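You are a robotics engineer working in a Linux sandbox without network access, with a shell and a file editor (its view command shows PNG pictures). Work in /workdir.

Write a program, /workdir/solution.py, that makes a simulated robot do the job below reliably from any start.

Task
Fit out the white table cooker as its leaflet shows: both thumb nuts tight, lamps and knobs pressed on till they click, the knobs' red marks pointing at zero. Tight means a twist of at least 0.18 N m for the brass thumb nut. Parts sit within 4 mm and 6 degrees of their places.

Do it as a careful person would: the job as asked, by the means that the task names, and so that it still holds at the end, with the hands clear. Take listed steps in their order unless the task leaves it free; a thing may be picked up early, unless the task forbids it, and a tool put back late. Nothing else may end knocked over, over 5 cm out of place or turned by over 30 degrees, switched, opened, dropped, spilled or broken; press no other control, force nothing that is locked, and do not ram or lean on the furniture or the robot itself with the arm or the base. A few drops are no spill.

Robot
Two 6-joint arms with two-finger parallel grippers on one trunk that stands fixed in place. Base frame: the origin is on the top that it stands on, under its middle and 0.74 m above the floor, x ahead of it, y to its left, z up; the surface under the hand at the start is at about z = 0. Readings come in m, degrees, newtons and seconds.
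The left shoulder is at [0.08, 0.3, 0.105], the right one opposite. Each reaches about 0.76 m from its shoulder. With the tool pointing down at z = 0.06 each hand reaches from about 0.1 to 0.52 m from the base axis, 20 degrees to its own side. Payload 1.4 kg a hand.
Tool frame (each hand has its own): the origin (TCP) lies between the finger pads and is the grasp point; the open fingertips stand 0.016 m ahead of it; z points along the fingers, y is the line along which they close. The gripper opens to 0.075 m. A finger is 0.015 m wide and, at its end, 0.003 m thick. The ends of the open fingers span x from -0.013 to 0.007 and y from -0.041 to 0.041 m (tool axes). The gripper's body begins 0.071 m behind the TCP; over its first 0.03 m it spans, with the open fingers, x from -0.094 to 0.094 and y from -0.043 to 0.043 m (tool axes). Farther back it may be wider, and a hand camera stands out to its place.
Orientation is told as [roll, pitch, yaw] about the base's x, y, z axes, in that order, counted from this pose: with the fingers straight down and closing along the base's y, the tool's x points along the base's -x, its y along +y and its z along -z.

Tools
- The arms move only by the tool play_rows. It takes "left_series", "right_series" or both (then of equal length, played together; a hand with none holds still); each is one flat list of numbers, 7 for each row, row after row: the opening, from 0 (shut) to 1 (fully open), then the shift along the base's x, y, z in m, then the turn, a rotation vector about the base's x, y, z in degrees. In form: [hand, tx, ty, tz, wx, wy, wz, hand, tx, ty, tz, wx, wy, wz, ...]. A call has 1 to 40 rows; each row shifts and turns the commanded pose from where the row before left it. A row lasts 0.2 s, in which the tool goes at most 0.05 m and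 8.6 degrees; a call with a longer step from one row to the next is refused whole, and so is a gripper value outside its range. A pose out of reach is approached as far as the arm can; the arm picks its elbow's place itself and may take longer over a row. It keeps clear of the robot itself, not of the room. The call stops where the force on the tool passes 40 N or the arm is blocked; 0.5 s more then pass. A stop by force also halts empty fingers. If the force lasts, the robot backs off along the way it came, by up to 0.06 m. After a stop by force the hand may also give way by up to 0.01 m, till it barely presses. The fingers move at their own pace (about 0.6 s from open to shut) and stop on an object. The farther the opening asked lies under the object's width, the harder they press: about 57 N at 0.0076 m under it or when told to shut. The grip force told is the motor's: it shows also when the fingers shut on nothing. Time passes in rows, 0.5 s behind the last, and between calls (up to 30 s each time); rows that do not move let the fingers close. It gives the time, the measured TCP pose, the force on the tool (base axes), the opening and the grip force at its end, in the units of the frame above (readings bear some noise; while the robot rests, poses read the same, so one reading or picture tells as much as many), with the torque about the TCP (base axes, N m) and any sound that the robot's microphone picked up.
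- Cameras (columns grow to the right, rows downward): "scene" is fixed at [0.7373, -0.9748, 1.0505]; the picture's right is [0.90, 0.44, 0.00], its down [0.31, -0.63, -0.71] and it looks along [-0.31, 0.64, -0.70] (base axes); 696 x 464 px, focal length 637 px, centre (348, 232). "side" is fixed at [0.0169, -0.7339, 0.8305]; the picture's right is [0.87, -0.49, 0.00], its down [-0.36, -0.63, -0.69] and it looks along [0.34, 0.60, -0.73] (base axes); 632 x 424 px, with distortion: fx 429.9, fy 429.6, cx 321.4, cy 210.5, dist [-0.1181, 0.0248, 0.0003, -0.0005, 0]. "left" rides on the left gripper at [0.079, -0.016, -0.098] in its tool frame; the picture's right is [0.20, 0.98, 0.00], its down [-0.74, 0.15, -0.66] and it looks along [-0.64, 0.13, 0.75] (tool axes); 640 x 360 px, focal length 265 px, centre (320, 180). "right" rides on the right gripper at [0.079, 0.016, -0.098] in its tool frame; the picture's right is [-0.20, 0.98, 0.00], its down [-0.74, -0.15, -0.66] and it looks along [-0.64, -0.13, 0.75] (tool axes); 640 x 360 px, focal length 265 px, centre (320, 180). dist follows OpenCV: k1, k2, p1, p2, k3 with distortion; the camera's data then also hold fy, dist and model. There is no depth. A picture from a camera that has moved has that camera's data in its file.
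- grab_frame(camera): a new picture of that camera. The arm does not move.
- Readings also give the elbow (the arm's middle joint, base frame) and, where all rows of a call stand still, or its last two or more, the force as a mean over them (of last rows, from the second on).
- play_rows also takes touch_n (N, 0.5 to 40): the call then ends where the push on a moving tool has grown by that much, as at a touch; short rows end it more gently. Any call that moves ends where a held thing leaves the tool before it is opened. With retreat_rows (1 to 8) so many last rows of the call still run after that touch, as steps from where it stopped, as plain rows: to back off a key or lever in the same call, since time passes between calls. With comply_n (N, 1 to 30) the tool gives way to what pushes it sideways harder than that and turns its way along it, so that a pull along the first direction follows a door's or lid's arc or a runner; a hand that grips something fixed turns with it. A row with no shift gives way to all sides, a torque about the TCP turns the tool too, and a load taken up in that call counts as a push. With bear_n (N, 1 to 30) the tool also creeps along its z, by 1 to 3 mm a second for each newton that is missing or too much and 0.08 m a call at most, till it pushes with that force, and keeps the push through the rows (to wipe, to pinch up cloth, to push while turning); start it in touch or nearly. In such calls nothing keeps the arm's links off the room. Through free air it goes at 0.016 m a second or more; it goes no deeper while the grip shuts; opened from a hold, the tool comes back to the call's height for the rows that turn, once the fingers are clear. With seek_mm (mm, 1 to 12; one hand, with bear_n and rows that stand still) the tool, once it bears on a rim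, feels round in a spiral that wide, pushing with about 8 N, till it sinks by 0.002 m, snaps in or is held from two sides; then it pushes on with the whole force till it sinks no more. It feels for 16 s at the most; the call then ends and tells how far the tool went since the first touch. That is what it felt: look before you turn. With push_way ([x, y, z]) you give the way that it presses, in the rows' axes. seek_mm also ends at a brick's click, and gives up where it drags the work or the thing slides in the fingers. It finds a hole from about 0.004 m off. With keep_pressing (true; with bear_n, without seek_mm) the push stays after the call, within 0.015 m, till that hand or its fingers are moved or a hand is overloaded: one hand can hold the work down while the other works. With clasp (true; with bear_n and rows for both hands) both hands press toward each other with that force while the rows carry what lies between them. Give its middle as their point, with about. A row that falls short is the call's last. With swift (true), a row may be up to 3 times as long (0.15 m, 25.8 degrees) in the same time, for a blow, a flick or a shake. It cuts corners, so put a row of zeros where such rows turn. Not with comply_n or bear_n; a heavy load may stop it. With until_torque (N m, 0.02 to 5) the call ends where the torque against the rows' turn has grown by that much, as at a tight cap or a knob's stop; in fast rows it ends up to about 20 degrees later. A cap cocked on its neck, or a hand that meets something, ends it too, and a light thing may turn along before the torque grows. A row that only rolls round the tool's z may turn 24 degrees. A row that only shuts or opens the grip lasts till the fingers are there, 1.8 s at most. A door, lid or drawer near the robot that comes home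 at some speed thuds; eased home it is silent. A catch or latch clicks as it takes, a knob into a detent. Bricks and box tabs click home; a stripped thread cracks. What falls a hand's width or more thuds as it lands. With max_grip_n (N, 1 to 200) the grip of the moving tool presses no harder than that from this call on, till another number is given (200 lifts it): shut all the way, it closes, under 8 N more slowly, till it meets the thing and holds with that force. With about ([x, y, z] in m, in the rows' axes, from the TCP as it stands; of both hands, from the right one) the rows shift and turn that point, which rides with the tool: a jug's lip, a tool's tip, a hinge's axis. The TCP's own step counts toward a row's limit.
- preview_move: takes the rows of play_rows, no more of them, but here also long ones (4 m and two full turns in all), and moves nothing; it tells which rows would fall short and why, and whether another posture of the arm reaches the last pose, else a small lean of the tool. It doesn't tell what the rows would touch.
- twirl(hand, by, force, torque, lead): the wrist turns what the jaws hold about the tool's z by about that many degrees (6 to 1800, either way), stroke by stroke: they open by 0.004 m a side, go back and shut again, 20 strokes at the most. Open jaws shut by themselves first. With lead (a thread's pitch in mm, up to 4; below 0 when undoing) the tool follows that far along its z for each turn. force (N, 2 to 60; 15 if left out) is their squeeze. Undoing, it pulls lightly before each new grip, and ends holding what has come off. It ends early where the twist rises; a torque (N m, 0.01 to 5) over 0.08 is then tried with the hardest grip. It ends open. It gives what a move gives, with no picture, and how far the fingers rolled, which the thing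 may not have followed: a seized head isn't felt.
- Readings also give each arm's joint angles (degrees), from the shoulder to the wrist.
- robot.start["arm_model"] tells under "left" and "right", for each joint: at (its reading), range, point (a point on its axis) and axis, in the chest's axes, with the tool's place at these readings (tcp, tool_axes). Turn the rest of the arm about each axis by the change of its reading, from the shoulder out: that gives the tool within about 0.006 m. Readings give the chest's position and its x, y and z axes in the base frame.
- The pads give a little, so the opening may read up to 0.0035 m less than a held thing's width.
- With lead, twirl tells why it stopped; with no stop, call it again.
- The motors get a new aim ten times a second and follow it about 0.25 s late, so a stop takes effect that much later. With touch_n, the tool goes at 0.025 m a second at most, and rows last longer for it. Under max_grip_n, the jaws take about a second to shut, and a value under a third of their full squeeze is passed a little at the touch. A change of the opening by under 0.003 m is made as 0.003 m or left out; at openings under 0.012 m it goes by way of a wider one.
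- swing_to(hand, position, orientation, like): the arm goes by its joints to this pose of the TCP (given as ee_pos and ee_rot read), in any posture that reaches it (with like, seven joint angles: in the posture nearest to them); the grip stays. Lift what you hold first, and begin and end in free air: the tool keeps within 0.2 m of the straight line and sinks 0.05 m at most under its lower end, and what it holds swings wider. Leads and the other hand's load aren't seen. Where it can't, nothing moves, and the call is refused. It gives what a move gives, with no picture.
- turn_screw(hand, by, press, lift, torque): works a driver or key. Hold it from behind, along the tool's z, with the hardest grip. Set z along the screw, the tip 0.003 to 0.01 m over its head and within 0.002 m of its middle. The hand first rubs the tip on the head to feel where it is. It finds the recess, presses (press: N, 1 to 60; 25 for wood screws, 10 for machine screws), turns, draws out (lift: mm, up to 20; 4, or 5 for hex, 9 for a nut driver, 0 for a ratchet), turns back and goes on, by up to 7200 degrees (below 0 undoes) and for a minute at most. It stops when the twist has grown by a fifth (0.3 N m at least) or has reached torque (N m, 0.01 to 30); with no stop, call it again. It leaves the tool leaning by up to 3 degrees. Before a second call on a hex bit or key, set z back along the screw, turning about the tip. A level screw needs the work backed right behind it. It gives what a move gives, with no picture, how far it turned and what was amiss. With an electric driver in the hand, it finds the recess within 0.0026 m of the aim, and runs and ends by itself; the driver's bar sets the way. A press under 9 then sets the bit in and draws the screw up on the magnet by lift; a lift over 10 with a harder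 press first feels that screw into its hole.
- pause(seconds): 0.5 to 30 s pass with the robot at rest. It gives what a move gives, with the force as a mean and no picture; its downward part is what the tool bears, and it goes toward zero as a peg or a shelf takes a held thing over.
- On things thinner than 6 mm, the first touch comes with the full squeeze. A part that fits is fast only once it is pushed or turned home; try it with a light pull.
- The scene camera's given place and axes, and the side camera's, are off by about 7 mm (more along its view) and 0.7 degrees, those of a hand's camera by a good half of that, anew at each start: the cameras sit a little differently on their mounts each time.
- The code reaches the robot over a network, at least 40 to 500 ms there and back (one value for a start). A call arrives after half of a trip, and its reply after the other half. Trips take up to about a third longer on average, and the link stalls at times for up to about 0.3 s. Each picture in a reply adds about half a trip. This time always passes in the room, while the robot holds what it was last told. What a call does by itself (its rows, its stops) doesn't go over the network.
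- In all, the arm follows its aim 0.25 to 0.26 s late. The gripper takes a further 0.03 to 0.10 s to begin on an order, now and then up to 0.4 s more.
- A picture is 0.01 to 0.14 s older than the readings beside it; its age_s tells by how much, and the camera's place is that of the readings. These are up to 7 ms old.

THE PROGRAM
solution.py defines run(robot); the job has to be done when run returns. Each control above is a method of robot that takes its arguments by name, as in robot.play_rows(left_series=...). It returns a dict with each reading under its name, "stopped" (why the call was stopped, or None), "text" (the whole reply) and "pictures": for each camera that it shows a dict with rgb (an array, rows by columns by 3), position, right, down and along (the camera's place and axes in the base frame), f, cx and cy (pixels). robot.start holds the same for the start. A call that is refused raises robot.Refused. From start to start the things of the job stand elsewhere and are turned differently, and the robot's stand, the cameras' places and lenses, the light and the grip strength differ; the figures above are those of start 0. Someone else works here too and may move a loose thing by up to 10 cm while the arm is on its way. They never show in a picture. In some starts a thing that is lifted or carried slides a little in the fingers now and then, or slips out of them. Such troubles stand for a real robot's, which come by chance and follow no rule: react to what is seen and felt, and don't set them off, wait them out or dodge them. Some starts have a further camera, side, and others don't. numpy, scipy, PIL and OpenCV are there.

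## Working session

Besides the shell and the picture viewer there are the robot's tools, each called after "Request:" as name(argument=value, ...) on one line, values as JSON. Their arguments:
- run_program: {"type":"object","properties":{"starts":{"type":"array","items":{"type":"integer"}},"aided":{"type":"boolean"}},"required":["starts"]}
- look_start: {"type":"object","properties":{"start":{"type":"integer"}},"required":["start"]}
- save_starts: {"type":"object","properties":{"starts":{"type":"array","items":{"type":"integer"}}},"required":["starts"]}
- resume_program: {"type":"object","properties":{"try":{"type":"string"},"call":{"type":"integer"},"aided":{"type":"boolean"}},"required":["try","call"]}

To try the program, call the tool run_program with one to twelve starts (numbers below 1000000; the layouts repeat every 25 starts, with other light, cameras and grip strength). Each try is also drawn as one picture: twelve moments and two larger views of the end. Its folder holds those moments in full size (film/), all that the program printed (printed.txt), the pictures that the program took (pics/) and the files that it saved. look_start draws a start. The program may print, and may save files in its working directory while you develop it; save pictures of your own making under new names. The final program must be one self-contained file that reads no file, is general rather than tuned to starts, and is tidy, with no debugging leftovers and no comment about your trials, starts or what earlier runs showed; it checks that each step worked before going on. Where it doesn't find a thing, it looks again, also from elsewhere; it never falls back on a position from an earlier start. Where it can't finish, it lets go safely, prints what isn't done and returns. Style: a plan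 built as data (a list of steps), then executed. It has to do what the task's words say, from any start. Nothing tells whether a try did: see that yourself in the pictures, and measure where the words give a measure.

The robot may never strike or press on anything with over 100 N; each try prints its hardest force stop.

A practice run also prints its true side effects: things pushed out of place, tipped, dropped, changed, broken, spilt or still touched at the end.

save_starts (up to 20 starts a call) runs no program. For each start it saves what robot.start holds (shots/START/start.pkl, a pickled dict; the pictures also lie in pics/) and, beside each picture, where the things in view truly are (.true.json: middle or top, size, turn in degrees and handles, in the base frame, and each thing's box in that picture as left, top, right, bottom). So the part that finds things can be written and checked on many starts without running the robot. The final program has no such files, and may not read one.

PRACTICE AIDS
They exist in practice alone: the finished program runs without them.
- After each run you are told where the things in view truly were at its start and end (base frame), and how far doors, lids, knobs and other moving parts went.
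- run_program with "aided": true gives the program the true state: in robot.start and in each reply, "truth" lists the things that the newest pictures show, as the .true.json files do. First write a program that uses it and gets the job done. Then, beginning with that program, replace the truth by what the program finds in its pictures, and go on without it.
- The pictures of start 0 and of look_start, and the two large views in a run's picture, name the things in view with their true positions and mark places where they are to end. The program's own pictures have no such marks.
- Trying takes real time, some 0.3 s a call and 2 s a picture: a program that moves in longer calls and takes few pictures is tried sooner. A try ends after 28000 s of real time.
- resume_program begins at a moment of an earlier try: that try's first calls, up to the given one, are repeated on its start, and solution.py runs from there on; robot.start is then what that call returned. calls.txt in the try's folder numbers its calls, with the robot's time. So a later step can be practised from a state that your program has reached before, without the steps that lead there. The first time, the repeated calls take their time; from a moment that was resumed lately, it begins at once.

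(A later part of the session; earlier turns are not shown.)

Request:
run_program(starts=[169,170,171,172,173,174,175,176,166,165])

```text
start 169: the program ran to its end; ended at 1758 s after 763 calls; force stops 0; side effects: none; picture: runs/033_start169/film.png
truly, at the start (base frame, m): table cooker pan middle [0.323, 0.001, 0.027], turned 90.0 degrees; support spring middle [0.39, -0.402, 0.018], turned 154.0 degrees; support spring middle [0.349, -0.423, 0.018], turned -151.0 degrees; support spring middle [0.485, -0.241, 0.01], turned 11.0 degrees; cooker element middle [0.229, -0.345, 0.023], turned 180.0 degrees; energy regulator middle [0.439, 0.429, 0.032], turned -86.0 degrees; support spring middle [0.39, -0.222, 0.007], turned -179.0 degrees; support spring middle [0.383, -0.341, 0.018], turned -3.0 degrees; support spring middle [0.24, -0.454, 0.01], turned -26.0 degrees; cooker element middle [0.229, 0.33, 0.023], turned 180.0 degrees; energy regulator middle [0.448, 0.364, 0.032], turned -52.0 degrees; porcelain terminal block middle [0.42, 0.291, 0.018], turned 39.0 degrees; suppressor capacitor middle [0.257, 0.444, 0.016], turned -120.0 degrees; control panel middle [0.131, -0.01, 0.026], turned 90.0 degrees; brass thumb nut middle [0.359, 0.244, 0.015], turned -90.0 degrees; control knob middle [0.381, 0.354, 0.017], turned 90.0 degrees
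truly, at the end (base frame, m): table cooker pan middle [0.323, 0.001, 0.027], turned 90.0 degrees; support spring middle [0.282, -0.052, 0.018], turned -114.0 degrees; support spring middle [0.281, 0.144, 0.018], turned -13.0 degrees; cooker element middle [0.297, -0.099, 0.043], turned 180.0 degrees; energy regulator middle [0.428, 0.1, 0.032], turned 90.0 degrees; cooker element middle [0.297, 0.099, 0.043], turned 179.0 degrees; energy regulator middle [0.43, -0.097, 0.032], turned 90.0 degrees; porcelain terminal block middle [0.21, 0.0, 0.018], turned -90.0 degrees; suppressor capacitor middle [0.388, 0.001, 0.019], turned 90.0 degrees; control panel middle [0.429, 0.001, 0.037], turned 90.0 degrees; brass thumb nut middle [0.43, -0.164, 0.046], turned 27.0 degrees; control knob middle [0.43, -0.097, 0.052], turned 90.0 degrees; orange pilot lamp middle [0.429, -0.027, 0.036], turned 140.0 degrees; brass thumb nut middle [0.428, 0.168, 0.046], turned -131.0 degrees; control knob middle [0.428, 0.1, 0.052], turned 90.0 degrees; red pilot lamp middle [0.428, 0.029, 0.036], turned 67.0 degrees
fit spring 2: the support spring was not where it had been
fit spring 6: the support spring lay otherwise than it had seemed
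open []
calls 763 sim 1758 real 3551 cpu 178

start 170: the program ran to its end; ended at 1638 s after 704 calls; force stops 0; side effects: none; picture: runs/033_start170/film.png
truly, at the start (base frame, m): table cooker pan middle [0.326, -0.01, 0.027], turned 90.0 degrees; support spring middle [0.355, -0.285, 0.018], turned 173.0 degrees; support spring middle [0.378, -0.409, 0.018], turned -72.0 degrees; support spring middle [0.473, -0.41, 0.018], turned -169.0 degrees; cooker element middle [0.229, -0.345, 0.023], turned 180.0 degrees; energy regulator middle [0.449, 0.402, 0.032], turned 90.0 degrees; support spring middle [0.424, -0.444, 0.018], turned -13.0 degrees; support spring middle [0.366, -0.363, 0.018], turned 8.0 degrees; support spring middle [0.351, -0.32, 0.018], turned 58.0 degrees; cooker element middle [0.229, 0.33, 0.023], turned 180.0 degrees; energy regulator middle [0.449, 0.328, 0.032], turned 90.0 degrees; porcelain terminal block middle [0.415, 0.238, 0.018], turned 14.0 degrees; suppressor capacitor middle [0.403, 0.293, 0.019], turned -22.0 degrees; control panel middle [0.131, -0.01, 0.026], turned 90.0 degrees; brass thumb nut middle [0.359, 0.244, 0.015], turned -90.0 degrees; control knob middle [0.381, 0.354, 0.017], turned 90.0 degrees
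truly, at the end (base frame, m): table cooker pan middle [0.326, -0.01, 0.027], turned 90.0 degrees; support spring middle [0.285, 0.133, 0.018], turned 179.0 degrees; support spring middle [0.286, -0.064, 0.018], turned 90.0 degrees; support spring middle [0.285, -0.154, 0.018], turned -143.0 degrees; cooker element middle [0.3, -0.108, 0.043], turned -180.0 degrees; energy regulator middle [0.431, 0.089, 0.032], turned 90.0 degrees; support spring middle [0.363, -0.108, 0.018], turned 124.0 degrees; support spring middle [0.365, 0.088, 0.018], turned -160.0 degrees; support spring middle [0.285, 0.042, 0.018], turned -49.0 degrees; cooker element middle [0.299, 0.089, 0.043], turned 179.0 degrees; energy regulator middle [0.433, -0.109, 0.032], turned 90.0 degrees; porcelain terminal block middle [0.214, -0.009, 0.018], turned -91.0 degrees; suppressor capacitor middle [0.392, -0.009, 0.019], turned -92.0 degrees; control panel middle [0.432, -0.011, 0.037], turned 90.0 degrees; brass thumb nut middle [0.432, -0.176, 0.046], turned -3.0 degrees; control knob middle [0.433, -0.109, 0.052], turned 90.0 degrees
open []
calls 704 sim 1638 real 3179 cpu 151

start 171: the program ran to its end; ended at 1653 s after 849 calls; force stops 0; side effects: none; picture: runs/033_start171/film.png
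truly, at the start (base frame, m): table cooker pan middle [0.353, -0.003, 0.027], turned 90.0 degrees; support spring middle [0.433, -0.301, 0.018], turned -26.0 degrees; support spring middle [0.415, -0.334, 0.018], turned -90.0 degrees; support spring middle [0.346, -0.223, 0.007], turned -175.0 degrees; cooker element middle [0.229, -0.345, 0.023], turned 180.0 degrees; energy regulator middle [0.433, 0.421, 0.032], turned 3.0 degrees; support spring middle [0.491, -0.261, 0.007], turned -94.0 degrees; support spring middle [0.376, -0.411, 0.018], turned 149.0 degrees; support spring middle [0.466, -0.452, 0.01], turned -25.0 degrees; cooker element middle [0.229, 0.33, 0.023], turned 180.0 degrees; energy regulator middle [0.443, 0.318, 0.032], turned -124.0 degrees; porcelain terminal block middle [0.456, 0.254, 0.018], turned 90.0 degrees; suppressor capacitor middle [0.407, 0.248, 0.019], turned 90.0 degrees; control panel middle [0.133, -0.003, 0.026], turned 87.0 degrees; brass thumb nut middle [0.359, 0.244, 0.015], turned -90.0 degrees; control knob middle [0.381, 0.354, 0.017], turned 90.0 degrees
truly, at the end (base frame, m): table cooker pan middle [0.353, -0.003, 0.027], turned 90.0 degrees; support spring middle [0.312, -0.145, 0.018], turned 70.0 degrees; cooker element middle [0.327, -0.099, 0.043], turned -180.0 degrees; energy regulator middle [0.459, 0.095, 0.032], turned 90.0 degrees; support spring middle [0.392, -0.101, 0.018], turned -88.0 degrees; support spring middle [0.312, -0.055, 0.018], turned -163.0 degrees; cooker element middle [0.326, 0.096, 0.043], turned 179.0 degrees; energy regulator middle [0.459, -0.101, 0.032], turned 90.0 degrees; porcelain terminal block middle [0.241, -0.001, 0.018], turned 89.0 degrees; suppressor capacitor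 middle [0.419, -0.003, 0.019], turned -91.0 degrees; control panel middle [0.459, -0.002, 0.038], turned 90.0 degrees; brass thumb nut middle [0.242, 0.166, 0.015], turned 18.0 degrees; control knob middle [0.381, 0.354, 0.017], turned 90.0 degrees; orange pilot lamp middle [0.395, -0.22, 0.007], turned -25.0 degrees; brass thumb nut middle [0.453, -0.232, 0.013], turned 103.0 degrees; control knob middle [0.381, 0.414, 0.017], turned 90.0 degrees
  sighting 2 3 530 0.56
  sighting 2 3 77 0.02
fit spring 2: the support spring was not where it had been
fit spring 6: the support spring was not where it had been
fit spring 6: the support spring was not where it had been
fit spring 6: the support spring was not where it had been
fit spring 6: the support spring was not where it had been
fit right regulator: the energy regulator lay otherwise than it had seemed
fit right regulator: the energy regulator lay otherwise than it had seemed
fit right thumb nut: the thumb nut lay otherwise than it had seemed
fit right thumb nut: the fingers do not get down round the thumb nut
fit right thumb nut: the fingers do not get down round the thumb nut
fit right thumb nut: the thumb nut was not where it had been
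fit right thumb nut: the thumb nut was not where it had been
fit right thumb nut: the thumb nut lay otherwise than it had seemed
fit right thumb nut: the fingers do not get down round the thumb nut
fit right thumb nut: the thumb nut lay otherwise than it had seemed
fit right thumb nut: the fingers did not shut on the thumb nut as they should
fit right thumb nut: the thumb nut lay otherwise than it had seemed
fit right thumb nut: the thumb nut lay otherwise than it had seemed
fit right thumb nut: the thumb nut lay otherwise than it had seemed
open [15, 16, 17, 18, 19, 20, 21, 22, 23, 24, 25, 26, 27, 28, 29, 30, 31]
calls 849 sim 1653 real 2923 cpu 280

start 172: the program ran to its end; ended at 1874 s after 813 calls; force stops 0; side effects: none; picture: runs/033_start172/film.png
truly, at the start (base frame, m): table cooker pan middle [0.334, -0.004, 0.027], turned 91.0 degrees; support spring middle [0.388, -0.468, 0.007], turned 9.0 degrees; support spring middle [0.462, -0.325, 0.018], turned -164.0 degrees; support spring middle [0.365, -0.391, 0.018], turned -41.0 degrees; cooker element middle [0.232, -0.364, 0.023], turned -176.0 degrees; energy regulator middle [0.488, 0.425, 0.029], turned -173.0 degrees; support spring middle [0.437, -0.381, 0.018], turned -49.0 degrees; support spring middle [0.35, -0.238, 0.007], turned -175.0 degrees; support spring middle [0.369, -0.343, 0.018], turned -130.0 degrees; cooker element middle [0.229, 0.33, 0.023], turned 180.0 degrees; energy regulator middle [0.449, 0.328, 0.032], turned 90.0 degrees; porcelain terminal block middle [0.456, 0.254, 0.018], turned 90.0 degrees; suppressor capacitor middle [0.299, 0.226, 0.019], turned 5.0 degrees; control panel middle [0.129, 0.012, 0.026], turned 88.0 degrees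; brass thumb nut middle [0.359, 0.244, 0.015], turned -90.0 degrees; control knob middle [0.381, 0.354, 0.017], turned 90.0 degrees
truly, at the end (base frame, m): table cooker pan middle [0.334, -0.004, 0.027], turned 90.0 degrees; support spring middle [0.293, -0.058, 0.018], turned 157.0 degrees; cooker element middle [0.306, -0.102, 0.043], turned -179.0 degrees; energy regulator middle [0.438, 0.095, 0.032], turned 90.0 degrees; support spring middle [0.294, -0.147, 0.018], turned 1.0 degrees; support spring middle [0.292, 0.14, 0.018], turned -170.0 degrees; cooker element middle [0.307, 0.094, 0.043], turned 179.0 degrees; energy regulator middle [0.441, -0.102, 0.032], turned 91.0 degrees; porcelain terminal block middle [0.222, -0.004, 0.018], turned -90.0 degrees; suppressor capacitor middle [0.399, -0.003, 0.019], turned -90.0 degrees; control panel middle [0.44, -0.003, 0.037], turned 91.0 degrees; brass thumb nut middle [0.441, -0.169, 0.046], turned -26.0 degrees; control knob middle [0.441, -0.102, 0.052], turned 91.0 degrees; orange pilot lamp middle [0.44, -0.031, 0.036], turned 32.0 degrees; brass thumb nut middle [0.438, 0.163, 0.046], turned -116.0 degrees; control knob middle [0.438, 0.095, 0.052], turned 91.0 degrees
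fit spring 5: the support spring lay otherwise than it had seemed
fit red lamp: there is no room to take the red lamp
fit red lamp: the fingers do not get down round the red lamp
fit red lamp: the fingers do not get down round the red lamp
open []
calls 813 sim 1874 real 3668 cpu 189

start 173: the program ran to its end; ended at 1789 s after 830 calls; force stops 0; side effects: none; picture: runs/033_start173/film.png
truly, at the start (base frame, m): table cooker pan middle [0.329, 0.003, 0.027], turned 90.0 degrees; support spring middle [0.434, -0.453, 0.01], turned -145.0 degrees; support spring middle [0.369, -0.295, 0.018], turned -167.0 degrees; support spring middle [0.252, -0.455, 0.01], turned 48.0 degrees; cooker element middle [0.229, -0.345, 0.023], turned -180.0 degrees; energy regulator middle [0.449, 0.402, 0.032], turned 90.0 degrees; support spring middle [0.407, -0.333, 0.018], turned -36.0 degrees; support spring middle [0.431, -0.237, 0.01], turned -4.0 degrees; support spring middle [0.356, -0.394, 0.018], turned 107.0 degrees; cooker element middle [0.229, 0.33, 0.023], turned 180.0 degrees; energy regulator middle [0.487, 0.321, 0.029], turned -22.0 degrees; porcelain terminal block middle [0.456, 0.254, 0.018], turned 90.0 degrees; suppressor capacitor middle [0.266, 0.455, 0.008], turned -138.0 degrees; control panel middle [0.129, 0.002, 0.026], turned 87.0 degrees; brass thumb nut middle [0.359, 0.244, 0.015], turned -90.0 degrees; control knob middle [0.396, 0.348, 0.017], turned -145.0 degrees
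truly, at the end (base frame, m): table cooker pan middle [0.329, 0.003, 0.027], turned 90.0 degrees; support spring middle [0.366, -0.095, 0.018], turned -130.0 degrees; support spring middle [0.289, 0.055, 0.018], turned 64.0 degrees; support spring middle [0.288, -0.14, 0.018], turned -145.0 degrees; cooker element middle [0.302, -0.096, 0.043], turned -180.0 degrees; energy regulator middle [0.435, -0.095, 0.032], turned 92.0 degrees; support spring middle [0.367, 0.1, 0.018], turned 115.0 degrees; support spring middle [0.288, 0.145, 0.018], turned -28.0 degrees; support spring middle [0.288, -0.051, 0.018], turned 116.0 degrees; cooker element middle [0.304, 0.101, 0.043], turned -178.0 degrees; energy regulator middle [0.435, 0.101, 0.032], turned 90.0 degrees; porcelain terminal block middle [0.217, 0.004, 0.018], turned -90.0 degrees; suppressor capacitor middle [0.395, 0.003, 0.019], turned 91.0 degrees; control panel middle [0.435, 0.004, 0.037], turned 90.0 degrees; brass thumb nut middle [0.435, -0.162, 0.046], turned -60.0 degrees; control knob middle [0.435, -0.095, 0.052], turned 89.0 degrees
open []
calls 830 sim 1789 real 3569 cpu 184

start 174: the program ran to its end; ended at 1539 s after 762 calls; force stops 0; side effects: none; picture: runs/033_start174/film.png
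truly, at the start (base frame, m): table cooker pan middle [0.326, -0.01, 0.027], turned 90.0 degrees; support spring middle [0.484, -0.406, 0.01], turned -33.0 degrees; support spring middle [0.403, -0.304, 0.018], turned 86.0 degrees; support spring middle [0.361, -0.323, 0.018], turned -132.0 degrees; cooker element middle [0.229, -0.345, 0.023], turned 180.0 degrees; energy regulator middle [0.489, 0.426, 0.029], turned -159.0 degrees; support spring middle [0.496, -0.318, 0.007], turned 89.0 degrees; support spring middle [0.403, -0.407, 0.018], turned 172.0 degrees; support spring middle [0.353, -0.413, 0.018], turned 172.0 degrees; cooker element middle [0.229, 0.33, 0.023], turned -180.0 degrees; energy regulator middle [0.449, 0.328, 0.032], turned 90.0 degrees; porcelain terminal block middle [0.464, 0.241, 0.018], turned -113.0 degrees; suppressor capacitor middle [0.417, 0.261, 0.019], turned 107.0 degrees; control panel middle [0.137, -0.01, 0.026], turned 90.0 degrees; brass thumb nut middle [0.359, 0.244, 0.015], turned -90.0 degrees; control knob middle [0.381, 0.354, 0.017], turned 90.0 degrees
truly, at the end (base frame, m): table cooker pan middle [0.326, -0.01, 0.027], turned 90.0 degrees; cooker element middle [0.3, -0.11, 0.043], turned -180.0 degrees; energy regulator middle [0.432, 0.089, 0.032], turned 91.0 degrees; cooker element middle [0.3, 0.088, 0.043], turned 179.0 degrees; energy regulator middle [0.432, -0.108, 0.032], turned 92.0 degrees; porcelain terminal block middle [0.214, -0.009, 0.018], turned 89.0 degrees; suppressor capacitor middle [0.392, -0.009, 0.019], turned 89.0 degrees; control panel middle [0.432, -0.011, 0.037], turned 90.0 degrees; brass thumb nut middle [0.432, -0.176, 0.046], turned 17.0 degrees; control knob middle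 [0.432, -0.108, 0.052], turned 90.0 degrees; orange pilot lamp middle [0.432, -0.039, 0.036], turned -48.0 degrees; brass thumb nut middle [0.432, 0.156, 0.046], turned 47.0 degrees; control knob middle [0.432, 0.089, 0.052], turned 90.0 degrees; red pilot lamp middle [0.432, 0.017, 0.036], turned 96.0 degrees; spring peg board middle [0.301, -0.345, 0.014], turned 90.0 degrees; cooker parts board middle [0.301, 0.33, 0.004], turned 90.0 degrees
fit spring 6: the support spring lay otherwise than it had seemed
tighten left thumb nut: the nut still turns
open []
calls 762 sim 1539 real 3153 cpu 178

start 175: the program ran to its end; ended at 1775 s after 747 calls; force stops 0; side effects: none; picture: runs/033_start175/film.png
truly, at the start (base frame, m): table cooker pan middle [0.335, -0.005, 0.027], turned 88.0 degrees; support spring middle [0.277, -0.455, 0.01], turned 159.0 degrees; support spring middle [0.41, -0.377, 0.018], turned 119.0 degrees; support spring middle [0.465, -0.37, 0.018], turned -118.0 degrees; cooker element middle [0.229, -0.345, 0.023], turned 180.0 degrees; energy regulator middle [0.463, 0.388, 0.032], turned 111.0 degrees; support spring middle [0.368, -0.355, 0.018], turned -138.0 degrees; support spring middle [0.349, -0.421, 0.018], turned 59.0 degrees; support spring middle [0.449, -0.426, 0.018], turned 131.0 degrees; cooker element middle [0.24, 0.39, 0.023], turned -92.0 degrees; energy regulator middle [0.449, 0.328, 0.032], turned 90.0 degrees; porcelain terminal block middle [0.436, 0.266, 0.018], turned 138.0 degrees; suppressor capacitor middle [0.303, 0.255, 0.019], turned -132.0 degrees; control panel middle [0.131, -0.01, 0.026], turned 90.0 degrees; brass thumb nut middle [0.359, 0.244, 0.015], turned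 -90.0 degrees; control knob middle [0.381, 0.354, 0.017], turned 90.0 degrees
truly, at the end (base frame, m): table cooker pan middle [0.335, -0.005, 0.027], turned 88.0 degrees; support spring middle [0.289, -0.147, 0.018], turned -127.0 degrees; support spring middle [0.296, 0.05, 0.018], turned 127.0 degrees; support spring middle [0.376, 0.091, 0.018], turned -90.0 degrees; cooker element middle [0.305, -0.103, 0.043], turned 179.0 degrees; energy regulator middle [0.443, 0.089, 0.032], turned 88.0 degrees; support spring middle [0.3, 0.138, 0.018], turned 38.0 degrees; support spring middle [0.292, -0.057, 0.018], turned 130.0 degrees; support spring middle [0.369, -0.105, 0.018], turned 39.0 degrees; cooker element middle [0.311, 0.094, 0.043], turned 177.0 degrees; energy regulator middle [0.437, -0.106, 0.032], turned 88.0 degrees; porcelain terminal block middle [0.223, -0.001, 0.018], turned 87.0 degrees; suppressor capacitor middle [0.4, -0.007, 0.019], turned 88.0 degrees; control panel middle [0.441, -0.009, 0.037], turned 88.0 degrees; brass thumb nut middle [0.435, -0.175, 0.046], turned 149.0 degrees; control knob middle [0.437, -0.106, 0.052], turned 89.0 degrees
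open []
calls 747 sim 1775 real 3521 cpu 154

start 176: the program ran to its end; ended at 2239 s after 930 calls; force stops 0; side effects: none; picture: runs/033_start176/film.png
truly, at the start (base frame, m): table cooker pan middle [0.346, 0.056, 0.027], turned 90.0 degrees; support spring middle [0.398, -0.417, 0.007], turned 174.0 degrees; support spring middle [0.355, -0.347, 0.018], turned -158.0 degrees; support spring middle [0.431, -0.298, 0.018], turned 26.0 degrees; cooker element middle [0.229, -0.295, 0.023], turned 180.0 degrees; energy regulator middle [0.462, 0.465, 0.032], turned -52.0 degrees; support spring middle [0.493, -0.343, 0.007], turned 88.0 degrees; support spring middle [0.357, -0.202, 0.018], turned -101.0 degrees; support spring middle [0.358, -0.29, 0.018], turned 177.0 degrees; cooker element middle [0.229, 0.38, 0.023], turned 180.0 degrees; energy regulator middle [0.454, 0.401, 0.032], turned -170.0 degrees; porcelain terminal block middle [0.456, 0.304, 0.018], turned 90.0 degrees; suppressor capacitor middle [0.275, 0.513, 0.008], turned -2.0 degrees; control panel middle [0.14, 0.016, 0.026], turned 86.0 degrees; brass thumb nut middle [0.406, 0.304, 0.015], turned 150.0 degrees; control knob middle [0.381, 0.404, 0.017], turned 90.0 degrees
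truly, at the end (base frame, m): table cooker pan middle [0.346, 0.056, 0.027], turned 90.0 degrees; support spring middle [0.306, 0.002, 0.018], turned 53.0 degrees; support spring middle [0.383, 0.155, 0.018], turned 15.0 degrees; cooker element middle [0.32, -0.043, 0.043], turned -180.0 degrees; energy regulator middle [0.452, 0.154, 0.032], turned 88.0 degrees; support spring middle [0.305, -0.088, 0.018], turned -100.0 degrees; support spring middle [0.306, 0.198, 0.018], turned -12.0 degrees; support spring middle [0.306, 0.108, 0.018], turned 170.0 degrees; cooker element middle [0.319, 0.154, 0.043], turned -178.0 degrees; energy regulator middle [0.453, -0.042, 0.032], turned 90.0 degrees; porcelain terminal block middle [0.233, 0.056, 0.018], turned -90.0 degrees; suppressor capacitor middle [0.412, 0.056, 0.019], turned -89.0 degrees; control panel middle [0.452, 0.056, 0.037], turned 90.0 degrees; brass thumb nut middle [0.452, -0.11, 0.046], turned 46.0 degrees; control knob middle [0.453, -0.042, 0.052], turned 92.0 degrees; orange pilot lamp middle [0.452, 0.028, 0.036], turned 128.0 degrees
fit spring 5: the support spring lay otherwise than it had seemed
open []
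calls 930 sim 2238 real 4246 cpu 192

start 166: the program ran to its end; ended at 1526 s after 775 calls; force stops 0; side effects: none; picture: runs/033_start166/film.png
truly, at the start (base frame, m): table cooker pan middle [0.341, -0.003, 0.027], turned 93.0 degrees; support spring middle [0.411, -0.308, 0.018], turned 165.0 degrees; support spring middle [0.406, -0.421, 0.018], turned 138.0 degrees; support spring middle [0.359, -0.351, 0.018], turned 52.0 degrees; cooker element middle [0.229, -0.345, 0.023], turned 180.0 degrees; energy regulator middle [0.462, 0.424, 0.032], turned 15.0 degrees; support spring middle [0.458, -0.408, 0.018], turned -159.0 degrees; support spring middle [0.361, -0.454, 0.01], turned 90.0 degrees; support spring middle [0.486, -0.276, 0.01], turned -38.0 degrees; cooker element middle [0.229, 0.33, 0.023], turned 180.0 degrees; energy regulator middle [0.47, 0.349, 0.032], turned -176.0 degrees; porcelain terminal block middle [0.407, 0.308, 0.018], turned -179.0 degrees; suppressor capacitor middle [0.407, 0.248, 0.019], turned 90.0 degrees; control panel middle [0.131, -0.01, 0.026], turned 90.0 degrees; brass thumb nut middle [0.359, 0.244, 0.015], turned -90.0 degrees; control knob middle [0.381, 0.354, 0.017], turned 90.0 degrees
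truly, at the end (base frame, m): table cooker pan middle [0.341, -0.003, 0.027], turned 93.0 degrees; support spring middle [0.304, -0.059, 0.018], turned 140.0 degrees; support spring middle [0.373, 0.097, 0.018], turned 178.0 degrees; cooker element middle [0.319, -0.103, 0.043], turned -176.0 degrees; energy regulator middle [0.442, 0.101, 0.032], turned 92.0 degrees; support spring middle [0.309, -0.149, 0.018], turned 117.0 degrees; support spring middle [0.385, -0.098, 0.018], turned 161.0 degrees; support spring middle [0.294, 0.138, 0.018], turned -28.0 degrees; cooker element middle [0.31, 0.092, 0.043], turned -178.0 degrees; energy regulator middle [0.454, -0.095, 0.032], turned 93.0 degrees; porcelain terminal block middle [0.229, -0.009, 0.018], turned 93.0 degrees; suppressor capacitor middle [0.407, 0.001, 0.019], turned 94.0 degrees; control panel middle [0.447, 0.004, 0.037], turned 94.0 degrees; brass thumb nut middle [0.457, -0.163, 0.046], turned 22.0 degrees; control knob middle [0.454, -0.095, 0.052], turned 93.0 degrees; orange pilot lamp middle [0.449, -0.024, 0.036], turned 94.0 degrees
fit red lamp: the fingers do not get down round the red lamp
open []
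calls 775 sim 1526 real 3205 cpu 162

start 165: the program ran to its end; ended at 1726 s after 827 calls; force stops 0; side effects: none; picture: runs/033_start165/film.png
truly, at the start (base frame, m): table cooker pan middle [0.349, -0.008, 0.027], turned 89.0 degrees; support spring middle [0.385, -0.361, 0.018], turned -95.0 degrees; support spring middle [0.415, -0.307, 0.018], turned 137.0 degrees; support spring middle [0.445, -0.465, 0.007], turned 179.0 degrees; cooker element middle [0.229, -0.345, 0.023], turned 180.0 degrees; energy regulator middle [0.439, 0.382, 0.032], turned 2.0 degrees; support spring middle [0.387, -0.235, 0.01], turned -172.0 degrees; support spring middle [0.485, -0.36, 0.01], turned 73.0 degrees; support spring middle [0.402, -0.462, 0.007], turned 0.0 degrees; cooker element middle [0.229, 0.33, 0.023], turned 180.0 degrees; energy regulator middle [0.449, 0.328, 0.032], turned 90.0 degrees; porcelain terminal block middle [0.481, 0.261, 0.017], turned -123.0 degrees; suppressor capacitor middle [0.493, 0.393, 0.008], turned -134.0 degrees; control panel middle [0.14, 0.0, 0.026], turned 90.0 degrees; brass thumb nut middle [0.359, 0.244, 0.015], turned -90.0 degrees; control knob middle [0.381, 0.354, 0.017], turned 90.0 degrees
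truly, at the end (base frame, m): table cooker pan middle [0.349, -0.008, 0.027], turned 89.0 degrees; support spring middle [0.308, 0.046, 0.018], turned -66.0 degrees; support spring middle [0.308, -0.061, 0.018], turned -137.0 degrees; support spring middle [0.385, -0.106, 0.018], turned 97.0 degrees; cooker element middle [0.322, -0.105, 0.043], turned 180.0 degrees; energy regulator middle [0.456, 0.089, 0.032], turned 87.0 degrees; support spring middle [0.388, 0.089, 0.018], turned 158.0 degrees; support spring middle [0.307, -0.15, 0.018], turned 40.0 degrees; cooker element middle [0.323, 0.09, 0.043], turned 177.0 degrees; energy regulator middle [0.454, -0.107, 0.032], turned 89.0 degrees; porcelain terminal block middle [0.237, -0.007, 0.018], turned -89.0 degrees; suppressor capacitor middle [0.415, -0.008, 0.019], turned -92.0 degrees; control panel middle [0.455, -0.009, 0.037], turned 90.0 degrees; brass thumb nut middle [0.453, -0.175, 0.046], turned -4.0 degrees; control knob middle [0.454, -0.107, 0.052], turned 89.0 degrees; orange pilot lamp middle [0.455, -0.037, 0.036], turned 35.0 degrees
fit spring 2: the support spring was not where it had been
fit left regulator: the fingers do not get down round the energy regulator
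open []
calls 827 sim 1726 real 3484 cpu 185
```

```bash
cd /workdir; cat src/h_survey.py; head -60 runs/033_start171/trace.txt | cut -c1-200
```

```text
# ------------------------------------------------------------------------------------------------
# Getting to know the arms and the bench
# ------------------------------------------------------------------------------------------------

class Calibration:
    """Learns an arm's errors from its camera's views of the pan and of its own fingers."""

    def __init__(self, arm):
        self.arm, self.sightings, self.mounts = arm, {}, {}

    def balance_on_fingers(self, view):
        core = cv2.erode(view.gripper.astype(np.uint8), disc(10)) > 0
        white = 1 / np.maximum(view.image[core].mean(0), 1)
        self.arm.white = (white / white.mean()).astype(np.float32)

    def balance_on_pan(self, pan):
        floor = apply(pan, grid((0, 0), (0.12, 0.18), 0.01, 8 * MM).reshape(-1, 3))
        seen = np.vstack([view.colours(uv[view.shows(uv)]) for view in self.sightings for uv in [view.project(floor)]])
        self.arm.white = (self.arm.white * COLOUR[PAINT["floor"]] / np.median(seen, 0)).astype(np.float32)

    def find_pan(self, view, centre):
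        """The pan's frame as this view shows it before any calibration, or None."""
        self.balance_on_fingers(view)
        scene, rng = Scene(view, []), np.random.default_rng(0)
        firmness = stiffness(15 * MM, 4 * DEG)
        best = None
        for attempt in range(30):
            if attempt % 10 == 0:
                guess = guess_pose(PAN, EZ, centre, 0.12, [scene], None, rng, 0.35, 5 * MM, True)[1]
            start = moved(guess, rng.normal(0, 1, 6) * np.repeat([5 * MM, 1.5 * DEG], 3) * (attempt % 10 > 0))
            fit = Fit(PAN.shape, start, [view], firmness, (16, 12, 8, 5, 3, 2, 2))
            if fit.count > 150 and (best is None or fit.support > best.support):
                best = fit
            if best and best.support > 0.72:
                break
        if TRACE: trace("find_pan", attempt, best and (round(best.support, 2), round(best.count), best.pose[:3, 3]))
        return best.pose if best and best.support > 0.6 else None

    def add(self, view, pan, seen_at=None):
        """Takes in a view if it shows enough of the pan; seen_at is where the pan was found in it."""
        view.refresh()
        slopes = self.arm.camera_slopes(view.q, view.way)[1]
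        doubt = slopes @ self.arm.doubt @ slopes.T + np.linalg.inv(stiffness(0.5 * MM, 0.15 * DEG))
        blur = view.focal * (math.sqrt(np.trace(doubt[:3, :3])) / 0.15 + math.sqrt(np.trace(doubt[3:, 3:])))
        guess = np.zeros(6)
        if seen_at is not None:
            guess, blur = gap(pan @ inv(seen_at) @ view.frame, view.frame), 4
        rng = np.random.default_rng(0)
        for attempt in range(20 if blur > 8 else 3):
            reaches = [r for r in (20, 16, 12, 8, 5, 3, 2, 2) if r < max(1.5 * blur, 5.5) + 5 * attempt]
            seen, information, fit = sighting(view, PAN.shape, pan, doubt, reaches, guess)
            if fit.count < 60:
                break
            if fit.support > 0.65:
                self.sightings[view] = view.q, view.way, seen, information
                self.arm.calibrate(self.sightings.values(), self.mounts.values())
                break
            guess = rng.multivariate_normal(np.zeros(6), 0.4 * doubt)
        if TRACE and fit.count > 60 and fit.support < 0.65: print("  sighting", attempt, round(blur), round(fit.count), round(fit.support, 2))

    def add_fingers(self, view):
        """Ties the camera to the fingers, where they stand out against what lies behind them."""
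        view.refresh()
        solids = gripper_solids(view.width)
        fingers = Shape(solids[1:4] + solids[7:10])
        axes = np.kron(np.eye(2), view.tool[:3, :3])
        doubt = axes @ self.arm.doubt[Arm.MOUNT, Arm.MOUNT] @ axes.T + np.linalg.inv(stiffness(0.3 * MM, 0.1 * DEG))
        seen, information, fit = sighting(view, fingers, view.tool, doubt, (6, 4, 3, 2), around=among([]), masked=False)
        if TRACE > 1: print("  fingers", round(view.width, 3), round(fit.count), round(fit.support, 2), (gap(inv(view.tool) @ seen, self.arm.mount) / ([MM] * 3 + [DEG] * 3)).round(2))
        if fit.support > 0.3:
            self.mounts[view] = inv(view.tool) @ seen, axes.T @ information @ axes / 25

    def finish(self, views, pan):
        self.balance_on_pan(pan)
        for view in views:
            self.add(view, pan)
        for view in list(self.sightings)[:6]:
            self.add_fingers(view)
        self.arm.calibrate(self.sightings.values(), self.mounts.values())
        for view in views:
            view.refresh()


def find_front_edge(views, pan):
    """The bench, from how far beyond the pan its wood reaches."""
    spots = apply(pan, grid((0.35, 0), (0.2, 0.45), 4 * MM))
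    woody = np.zeros(len(spots))
    for view in views:
        uv = view.project(spots)
        shown = view.shows(uv) & (np.abs((spots - pan[:3, 3]) @ pan[:3, 1]) > 0.21)
        woody += np.sum(shown * np.sign(tones(view.colours(uv))[..., 1] - 0.2), 1)
    guess = shift(spots[np.cumsum(woody).argmax(), spots.shape[1] // 2, 0], pan[1, 3])
    firmness = stiffness([20 * MM, 0.1 * MM, 0.1 * MM], [0.01 * DEG, 0.01 * DEG, 3 * DEG])
    return Fit(BENCH.shape, guess, views, firmness, (24, 16, 8, 4, 3), among([Thing(PAN, pan)])).pose


def find_board(kind, views, things, centre):
    """A board's frame near a place, from where the wood gets lighter across its outline; or None."""
    long, wide, top = kind.shape.solids[0].high.max(0)
    span, step = 40, 2 * MM
    spots = grid(centre, np.array([long, wide]) + (span + 12) * step, step, top)
    slopes = []
    for view in views:
        uv = view.project(spots)
        tone = tones(view.colours(uv))
        woody = ndimage.minimum_filter(view.shows(uv) & (tone[..., 1] > 0.15), 3)
        slopes.append(np.stack(np.gradient(tone[..., 0]), -1).clip(-0.1, 0.1) * woody[..., None])
    slope = np.sum(slopes, 0) / (np.count_nonzero(slopes, 0) + 1)
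    along = np.linspace(-1, 1, 50)
    outline = np.vstack([np.c_[np.roll([along * 0 + s, along], k, 0).T * [long, wide],
                               np.tile(-s * np.eye(2)[k], (50, 1))] for k in (0, 1) for s in (1, -1)])
    guesses = []
    for yaw in np.arange(-10, 10.1, 0.5) * DEG:
        R = about_axis(2, yaw)[:2, :2]
        cells = np.round(outline[:, :2] @ R.T / step + np.array(slope.shape[:2]) / 2 - span).astype(int).clip(0)
        score = sum(slope[i:i + 2 * span, j:j + 2 * span] @ inward for (i, j), inward in
                    zip(np.minimum(cells, np.array(slope.shape[:2]) - 2 * span), outline[:, 2:] @ R.T))
        at = centre[:2] + (np.array(np.unravel_index(score.argmax(), score.shape)) - span) * step
        guesses.append((score.max(), shift(*at) @ turn(EZ, yaw)))
    guess = max(guesses, key=lambda g: g[0])[1]
    firmness = stiffness([3 * MM, 3 * MM, 0.1 * MM], [0.02 * DEG, 0.02 * DEG, DEG])
    fit = Fit(kind.shape, guess, views, firmness, (6, 4, 3, 2), among(things))
    if TRACE: trace("board", kind.name, round(fit.support, 2), guess[:3, 3], fit.pose[:3, 3], round(yaw_of(fit.pose) / DEG, 1))
    return fit.pose if fit.support > 0.3 else None
   6 find_pan 10 (np.float64(0.89), 999, array([0.357, 0.016, 0.01 ]))
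   9 BIAS RESET [-0.063  0.303 -1.701  2.944  0.099  0.086]
  39 find_pan 29 (np.float64(0.44), 823, array([ 0.343,  0.054, -0.018]))
  41 find_pan 0 (np.float64(0.9), 948, array([ 0.365,  0.019, -0.012]))
  70 board rack 0.36 [ 0.282 -0.324  0.   ] [ 0.284 -0.323 -0.   ] -2.7
  70 board board 0.63 [0.321 0.35  0.   ] [ 0.32   0.352 -0.   ] -2.9
  70 missing []
  70 ===== 0 fit spring 1 try 1 t 140 real 533
  70 plan support spring ['1.20 right', '-9.00 left'] tilt 0
  72 track support spring sup 0.20/0.89 n 43 mean 4.2 merit 1.28 moved [4.9 -0.9 -0.0 | -0.0 -0.0 0.9] #1
  73 grip off [0.7 -0.2 -2.7 | -0.4 -0.1 0.2]
  75 grip off [0.0 1.9 -1.8 | -1.0 0.0 0.0]
  76 width 13.6 of 15.0 force 26 [0.5 1.6 -0.8 | -1.1 0.0 -0.1]
  78 track support spring sup 0.93/0.93 n 15 mean 5.8 merit 1.50 moved [-0.3 -0.2 -0.4 | -2.4 0.7 -0.6] #2
  78 in hand 1 [-0.2 -0.3 0.4 | 0.4 -2.4 0.6]
  78 goal quality 1.14
  81 PAN WIDER sup 0.13 -> 0.46 [6.5 3.7 -0.4 | 0.4 -0.2 -0.3] #3
  81 pan sup 0.13 n 253 [0.2 -0.8 -0.4 | -0.1 -0.1 0.1]
  81 track support spring sup 0.69/0.65 n 16 mean 4.8 merit 1.16 moved [0.4 0.1 -0.4 | 0.2 1.2 0.2] #4
  81 in hand 1 [0.4 -0.1 0.4 | 0.2 -1.2 -0.2]
  83 dab 0 hover [-2.3  2.1  6.7] aim [0. 0.] landed [-3.7  0.1 -0.2] [-0.4 -0.3  0.1] [-0.6, -1.4, -0.2]
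  84 PAN WIDER sup 0.23 -> 0.55 [3.0 1.7 -1.1 | 0.5 -0.2 -0.0] #5
  84 pan sup 0.55 n 228 [3.0 1.4 0.0 | 0.5 -0.2 -0.0]
  84 track support spring sup 0.46/0.42 n 11 mean 4.1 merit 0.87 moved [0.2 0.1 -0.2 | 0.3 0.7 0.1] #6
  84 in hand 1 [0.2 -0.2 0.2 | 0.3 -0.7 -0.1]
  84 seen [-6.8 -2.3 10.1 | -0.9 -0.7 0.1] high 10.3 early 0 
  87 dab 1 hover [0.4 0.7 7.4] aim [0. 0.] landed [-0.9 -0.8  0.5] [-0.1  0.1 -0. ] [-1.5, -1.9, -0.2]
  90 dab 2 hover [-1.  -0.3  9.3] aim [0.25 0.25] landed [1.1 1.8 2.3] [ 0.5 -0.6 -0.1] [-0.3, -0.5, -0.2]
  93 dab 3 hover [ 0.4  1.8 10.3] aim [0.25 0.  ] landed [ 0.2 -0.5 -0.1] [-0.1 -0.5 -0.2] [0.2, -0.7, 0.1]
  96 dab 4 hover [ 0.5 -1.8  5.5] aim [-0.5   0.75] landed [0.3 1.1 2.2] [ 0.7 -0.6  0. ] [0.7, 0.5, 0.2]
  99 dab 5 hover [ 0.1  1.9 10.8] aim [-1.25  0.5 ] landed [-1.   0.8  0.1] [ 0.6 -0.4  0. ] [0.6, 0.7, 1.5]
 102 dab 6 hover [-0.1  0.8 13.3] aim [ 1.25 -1.  ] landed [ 1.3 -1.4 -0.5] [ 0.3 -1.  -0. ] [-0.9, -0.4, 0.6]
 103 pan sup 0.58 n 210 [2.4 1.1 0.6 | 0.6 -0.2 0.1]
 103 track support spring sup 0.15/0.39 n 20 mean 4.3 merit 0.80 moved [2.5 -0.6 -0.5 | -0.9 -2.7 0.2] #7
 103 in hand 1 [2.5 0.4 0.6 | -0.7 2.7 -0.3]
 103 seen [4.2 -1.9 9.2 | -1.0 -4.2 -0.1] high 9.7 early 0 
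 105 dab 7 hover [0.8 0.5 5.3] aim [-0.25  0.  ] landed [-0.8 -0.3  3.7] [ 0.3 -0.   0.2] [-0.2, -1.2, 0.4]
 108 dab 8 hover [-1.1 -0.1 10.3] aim [0.  0.5] landed [0.5 1.3 2.2] [ 0.6 -0.5  0.1] [0.4, 0.9, -0.2]
 111 dab 9 hover [ 0.3  1.4 11.2] aim [-0.25 -0.5 ] landed [-0.8 -1.4  0.5] [ 0.2 -0.4  0. ] [0.0, -1.3, 0.2]
 115 dab 10 hover [-1.2 -2.3  5.8] aim [-0.5  0.5] landed [-0.7 -1.3 -6. ] [ 0.1 -0.3 -0.1] [-1.0, -1.8, 0.1]
 117 PAN WIDER sup 0.23 -> 0.61 [3.7 2.0 -2.8 | 0.2 -0.3 -0.4] #8
 117 pan sup 0.61 n 213 [4.5 2.1 -2.5 | 0.2 -0.3 -0.4]
 117 track support spring sup 0.03/0.53 n 5 mean 4.2 merit 0.94 moved [2.0 -0.1 -0.6 | -0.1 -1.7 0.2] #9
 117 in hand 1 [2.0 0.0 0.5 | -0.0 1.7 -0.2]
 117 seen [-2.6 -2.3 -3.7 | 1.2 1.0 0.3] high -3.5 early 0 IN
 120 pan sup 0.60 n 260 [0.7 -2.0 -2.5 | -0.4 -0.2 -0.2]
 120 track support spring sup 0.29/0.43 n 44 mean 3.4 merit 0.75 moved [0.9 -2.9 -0.0 | -0.0 0.0 -0.2] #10
 120 CHECK spring 1 [0.9 -2.9 -0.0 | -0.0 0.0 -0.2]
 127 pan sup 0.90 n 511 [0.9 -0.7 0.5 | -0.1 -0.2 0.1]
 127 track support spring sup 0.74/0.45 n 34 mean 2.4 merit 0.98 moved [0.3 0.4 -0.0 | -0.0 -0.0 -0.1] #11
 127 CHECK spring 1 [0.3 0.4 -0.0 | -0.0 -0.0 -0.1]
 127 pan sup 0.91 n 673 [0.1 0.2 -0.3 | 0.1 0.0 -0.0]
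 127 track support spring sup 0.60/0.63 n 33 mean 2.4 merit 0.87 moved [-0.8 1.4 -0.0 | 0.0 -0.0 -0.3] #12
 127 CHECK spring 1 [-0.8 1.4 -0.0 | 0.0 -0.0 -0.3]
 127 pan sup 0.89 n 231 [0.3 0.1 0.1 | -0.0 -0.1 0.1]
 127 track support spring sup 0.87/0.87 n 53 mean 2.1 merit 1.09 moved [0.2 0.0 0.0 | 0.0 -0.0 -0.9] #13
 127 CHECK spring 1 [0.2 0.0 0.0 | 0.0 -0.0 -0.9]
 127 ===== 1 fit spring 2 try 1 t 269 real 746
 127 plan support spring ['1.50 right', '-9.00 left'] tilt 0
 130 track support spring sup 0.02/0.01 n 60 mean -6.0 merit -0.58 moved [0.2 -0.2 0.0 | 0.0 0.0 -0.0] #14
```

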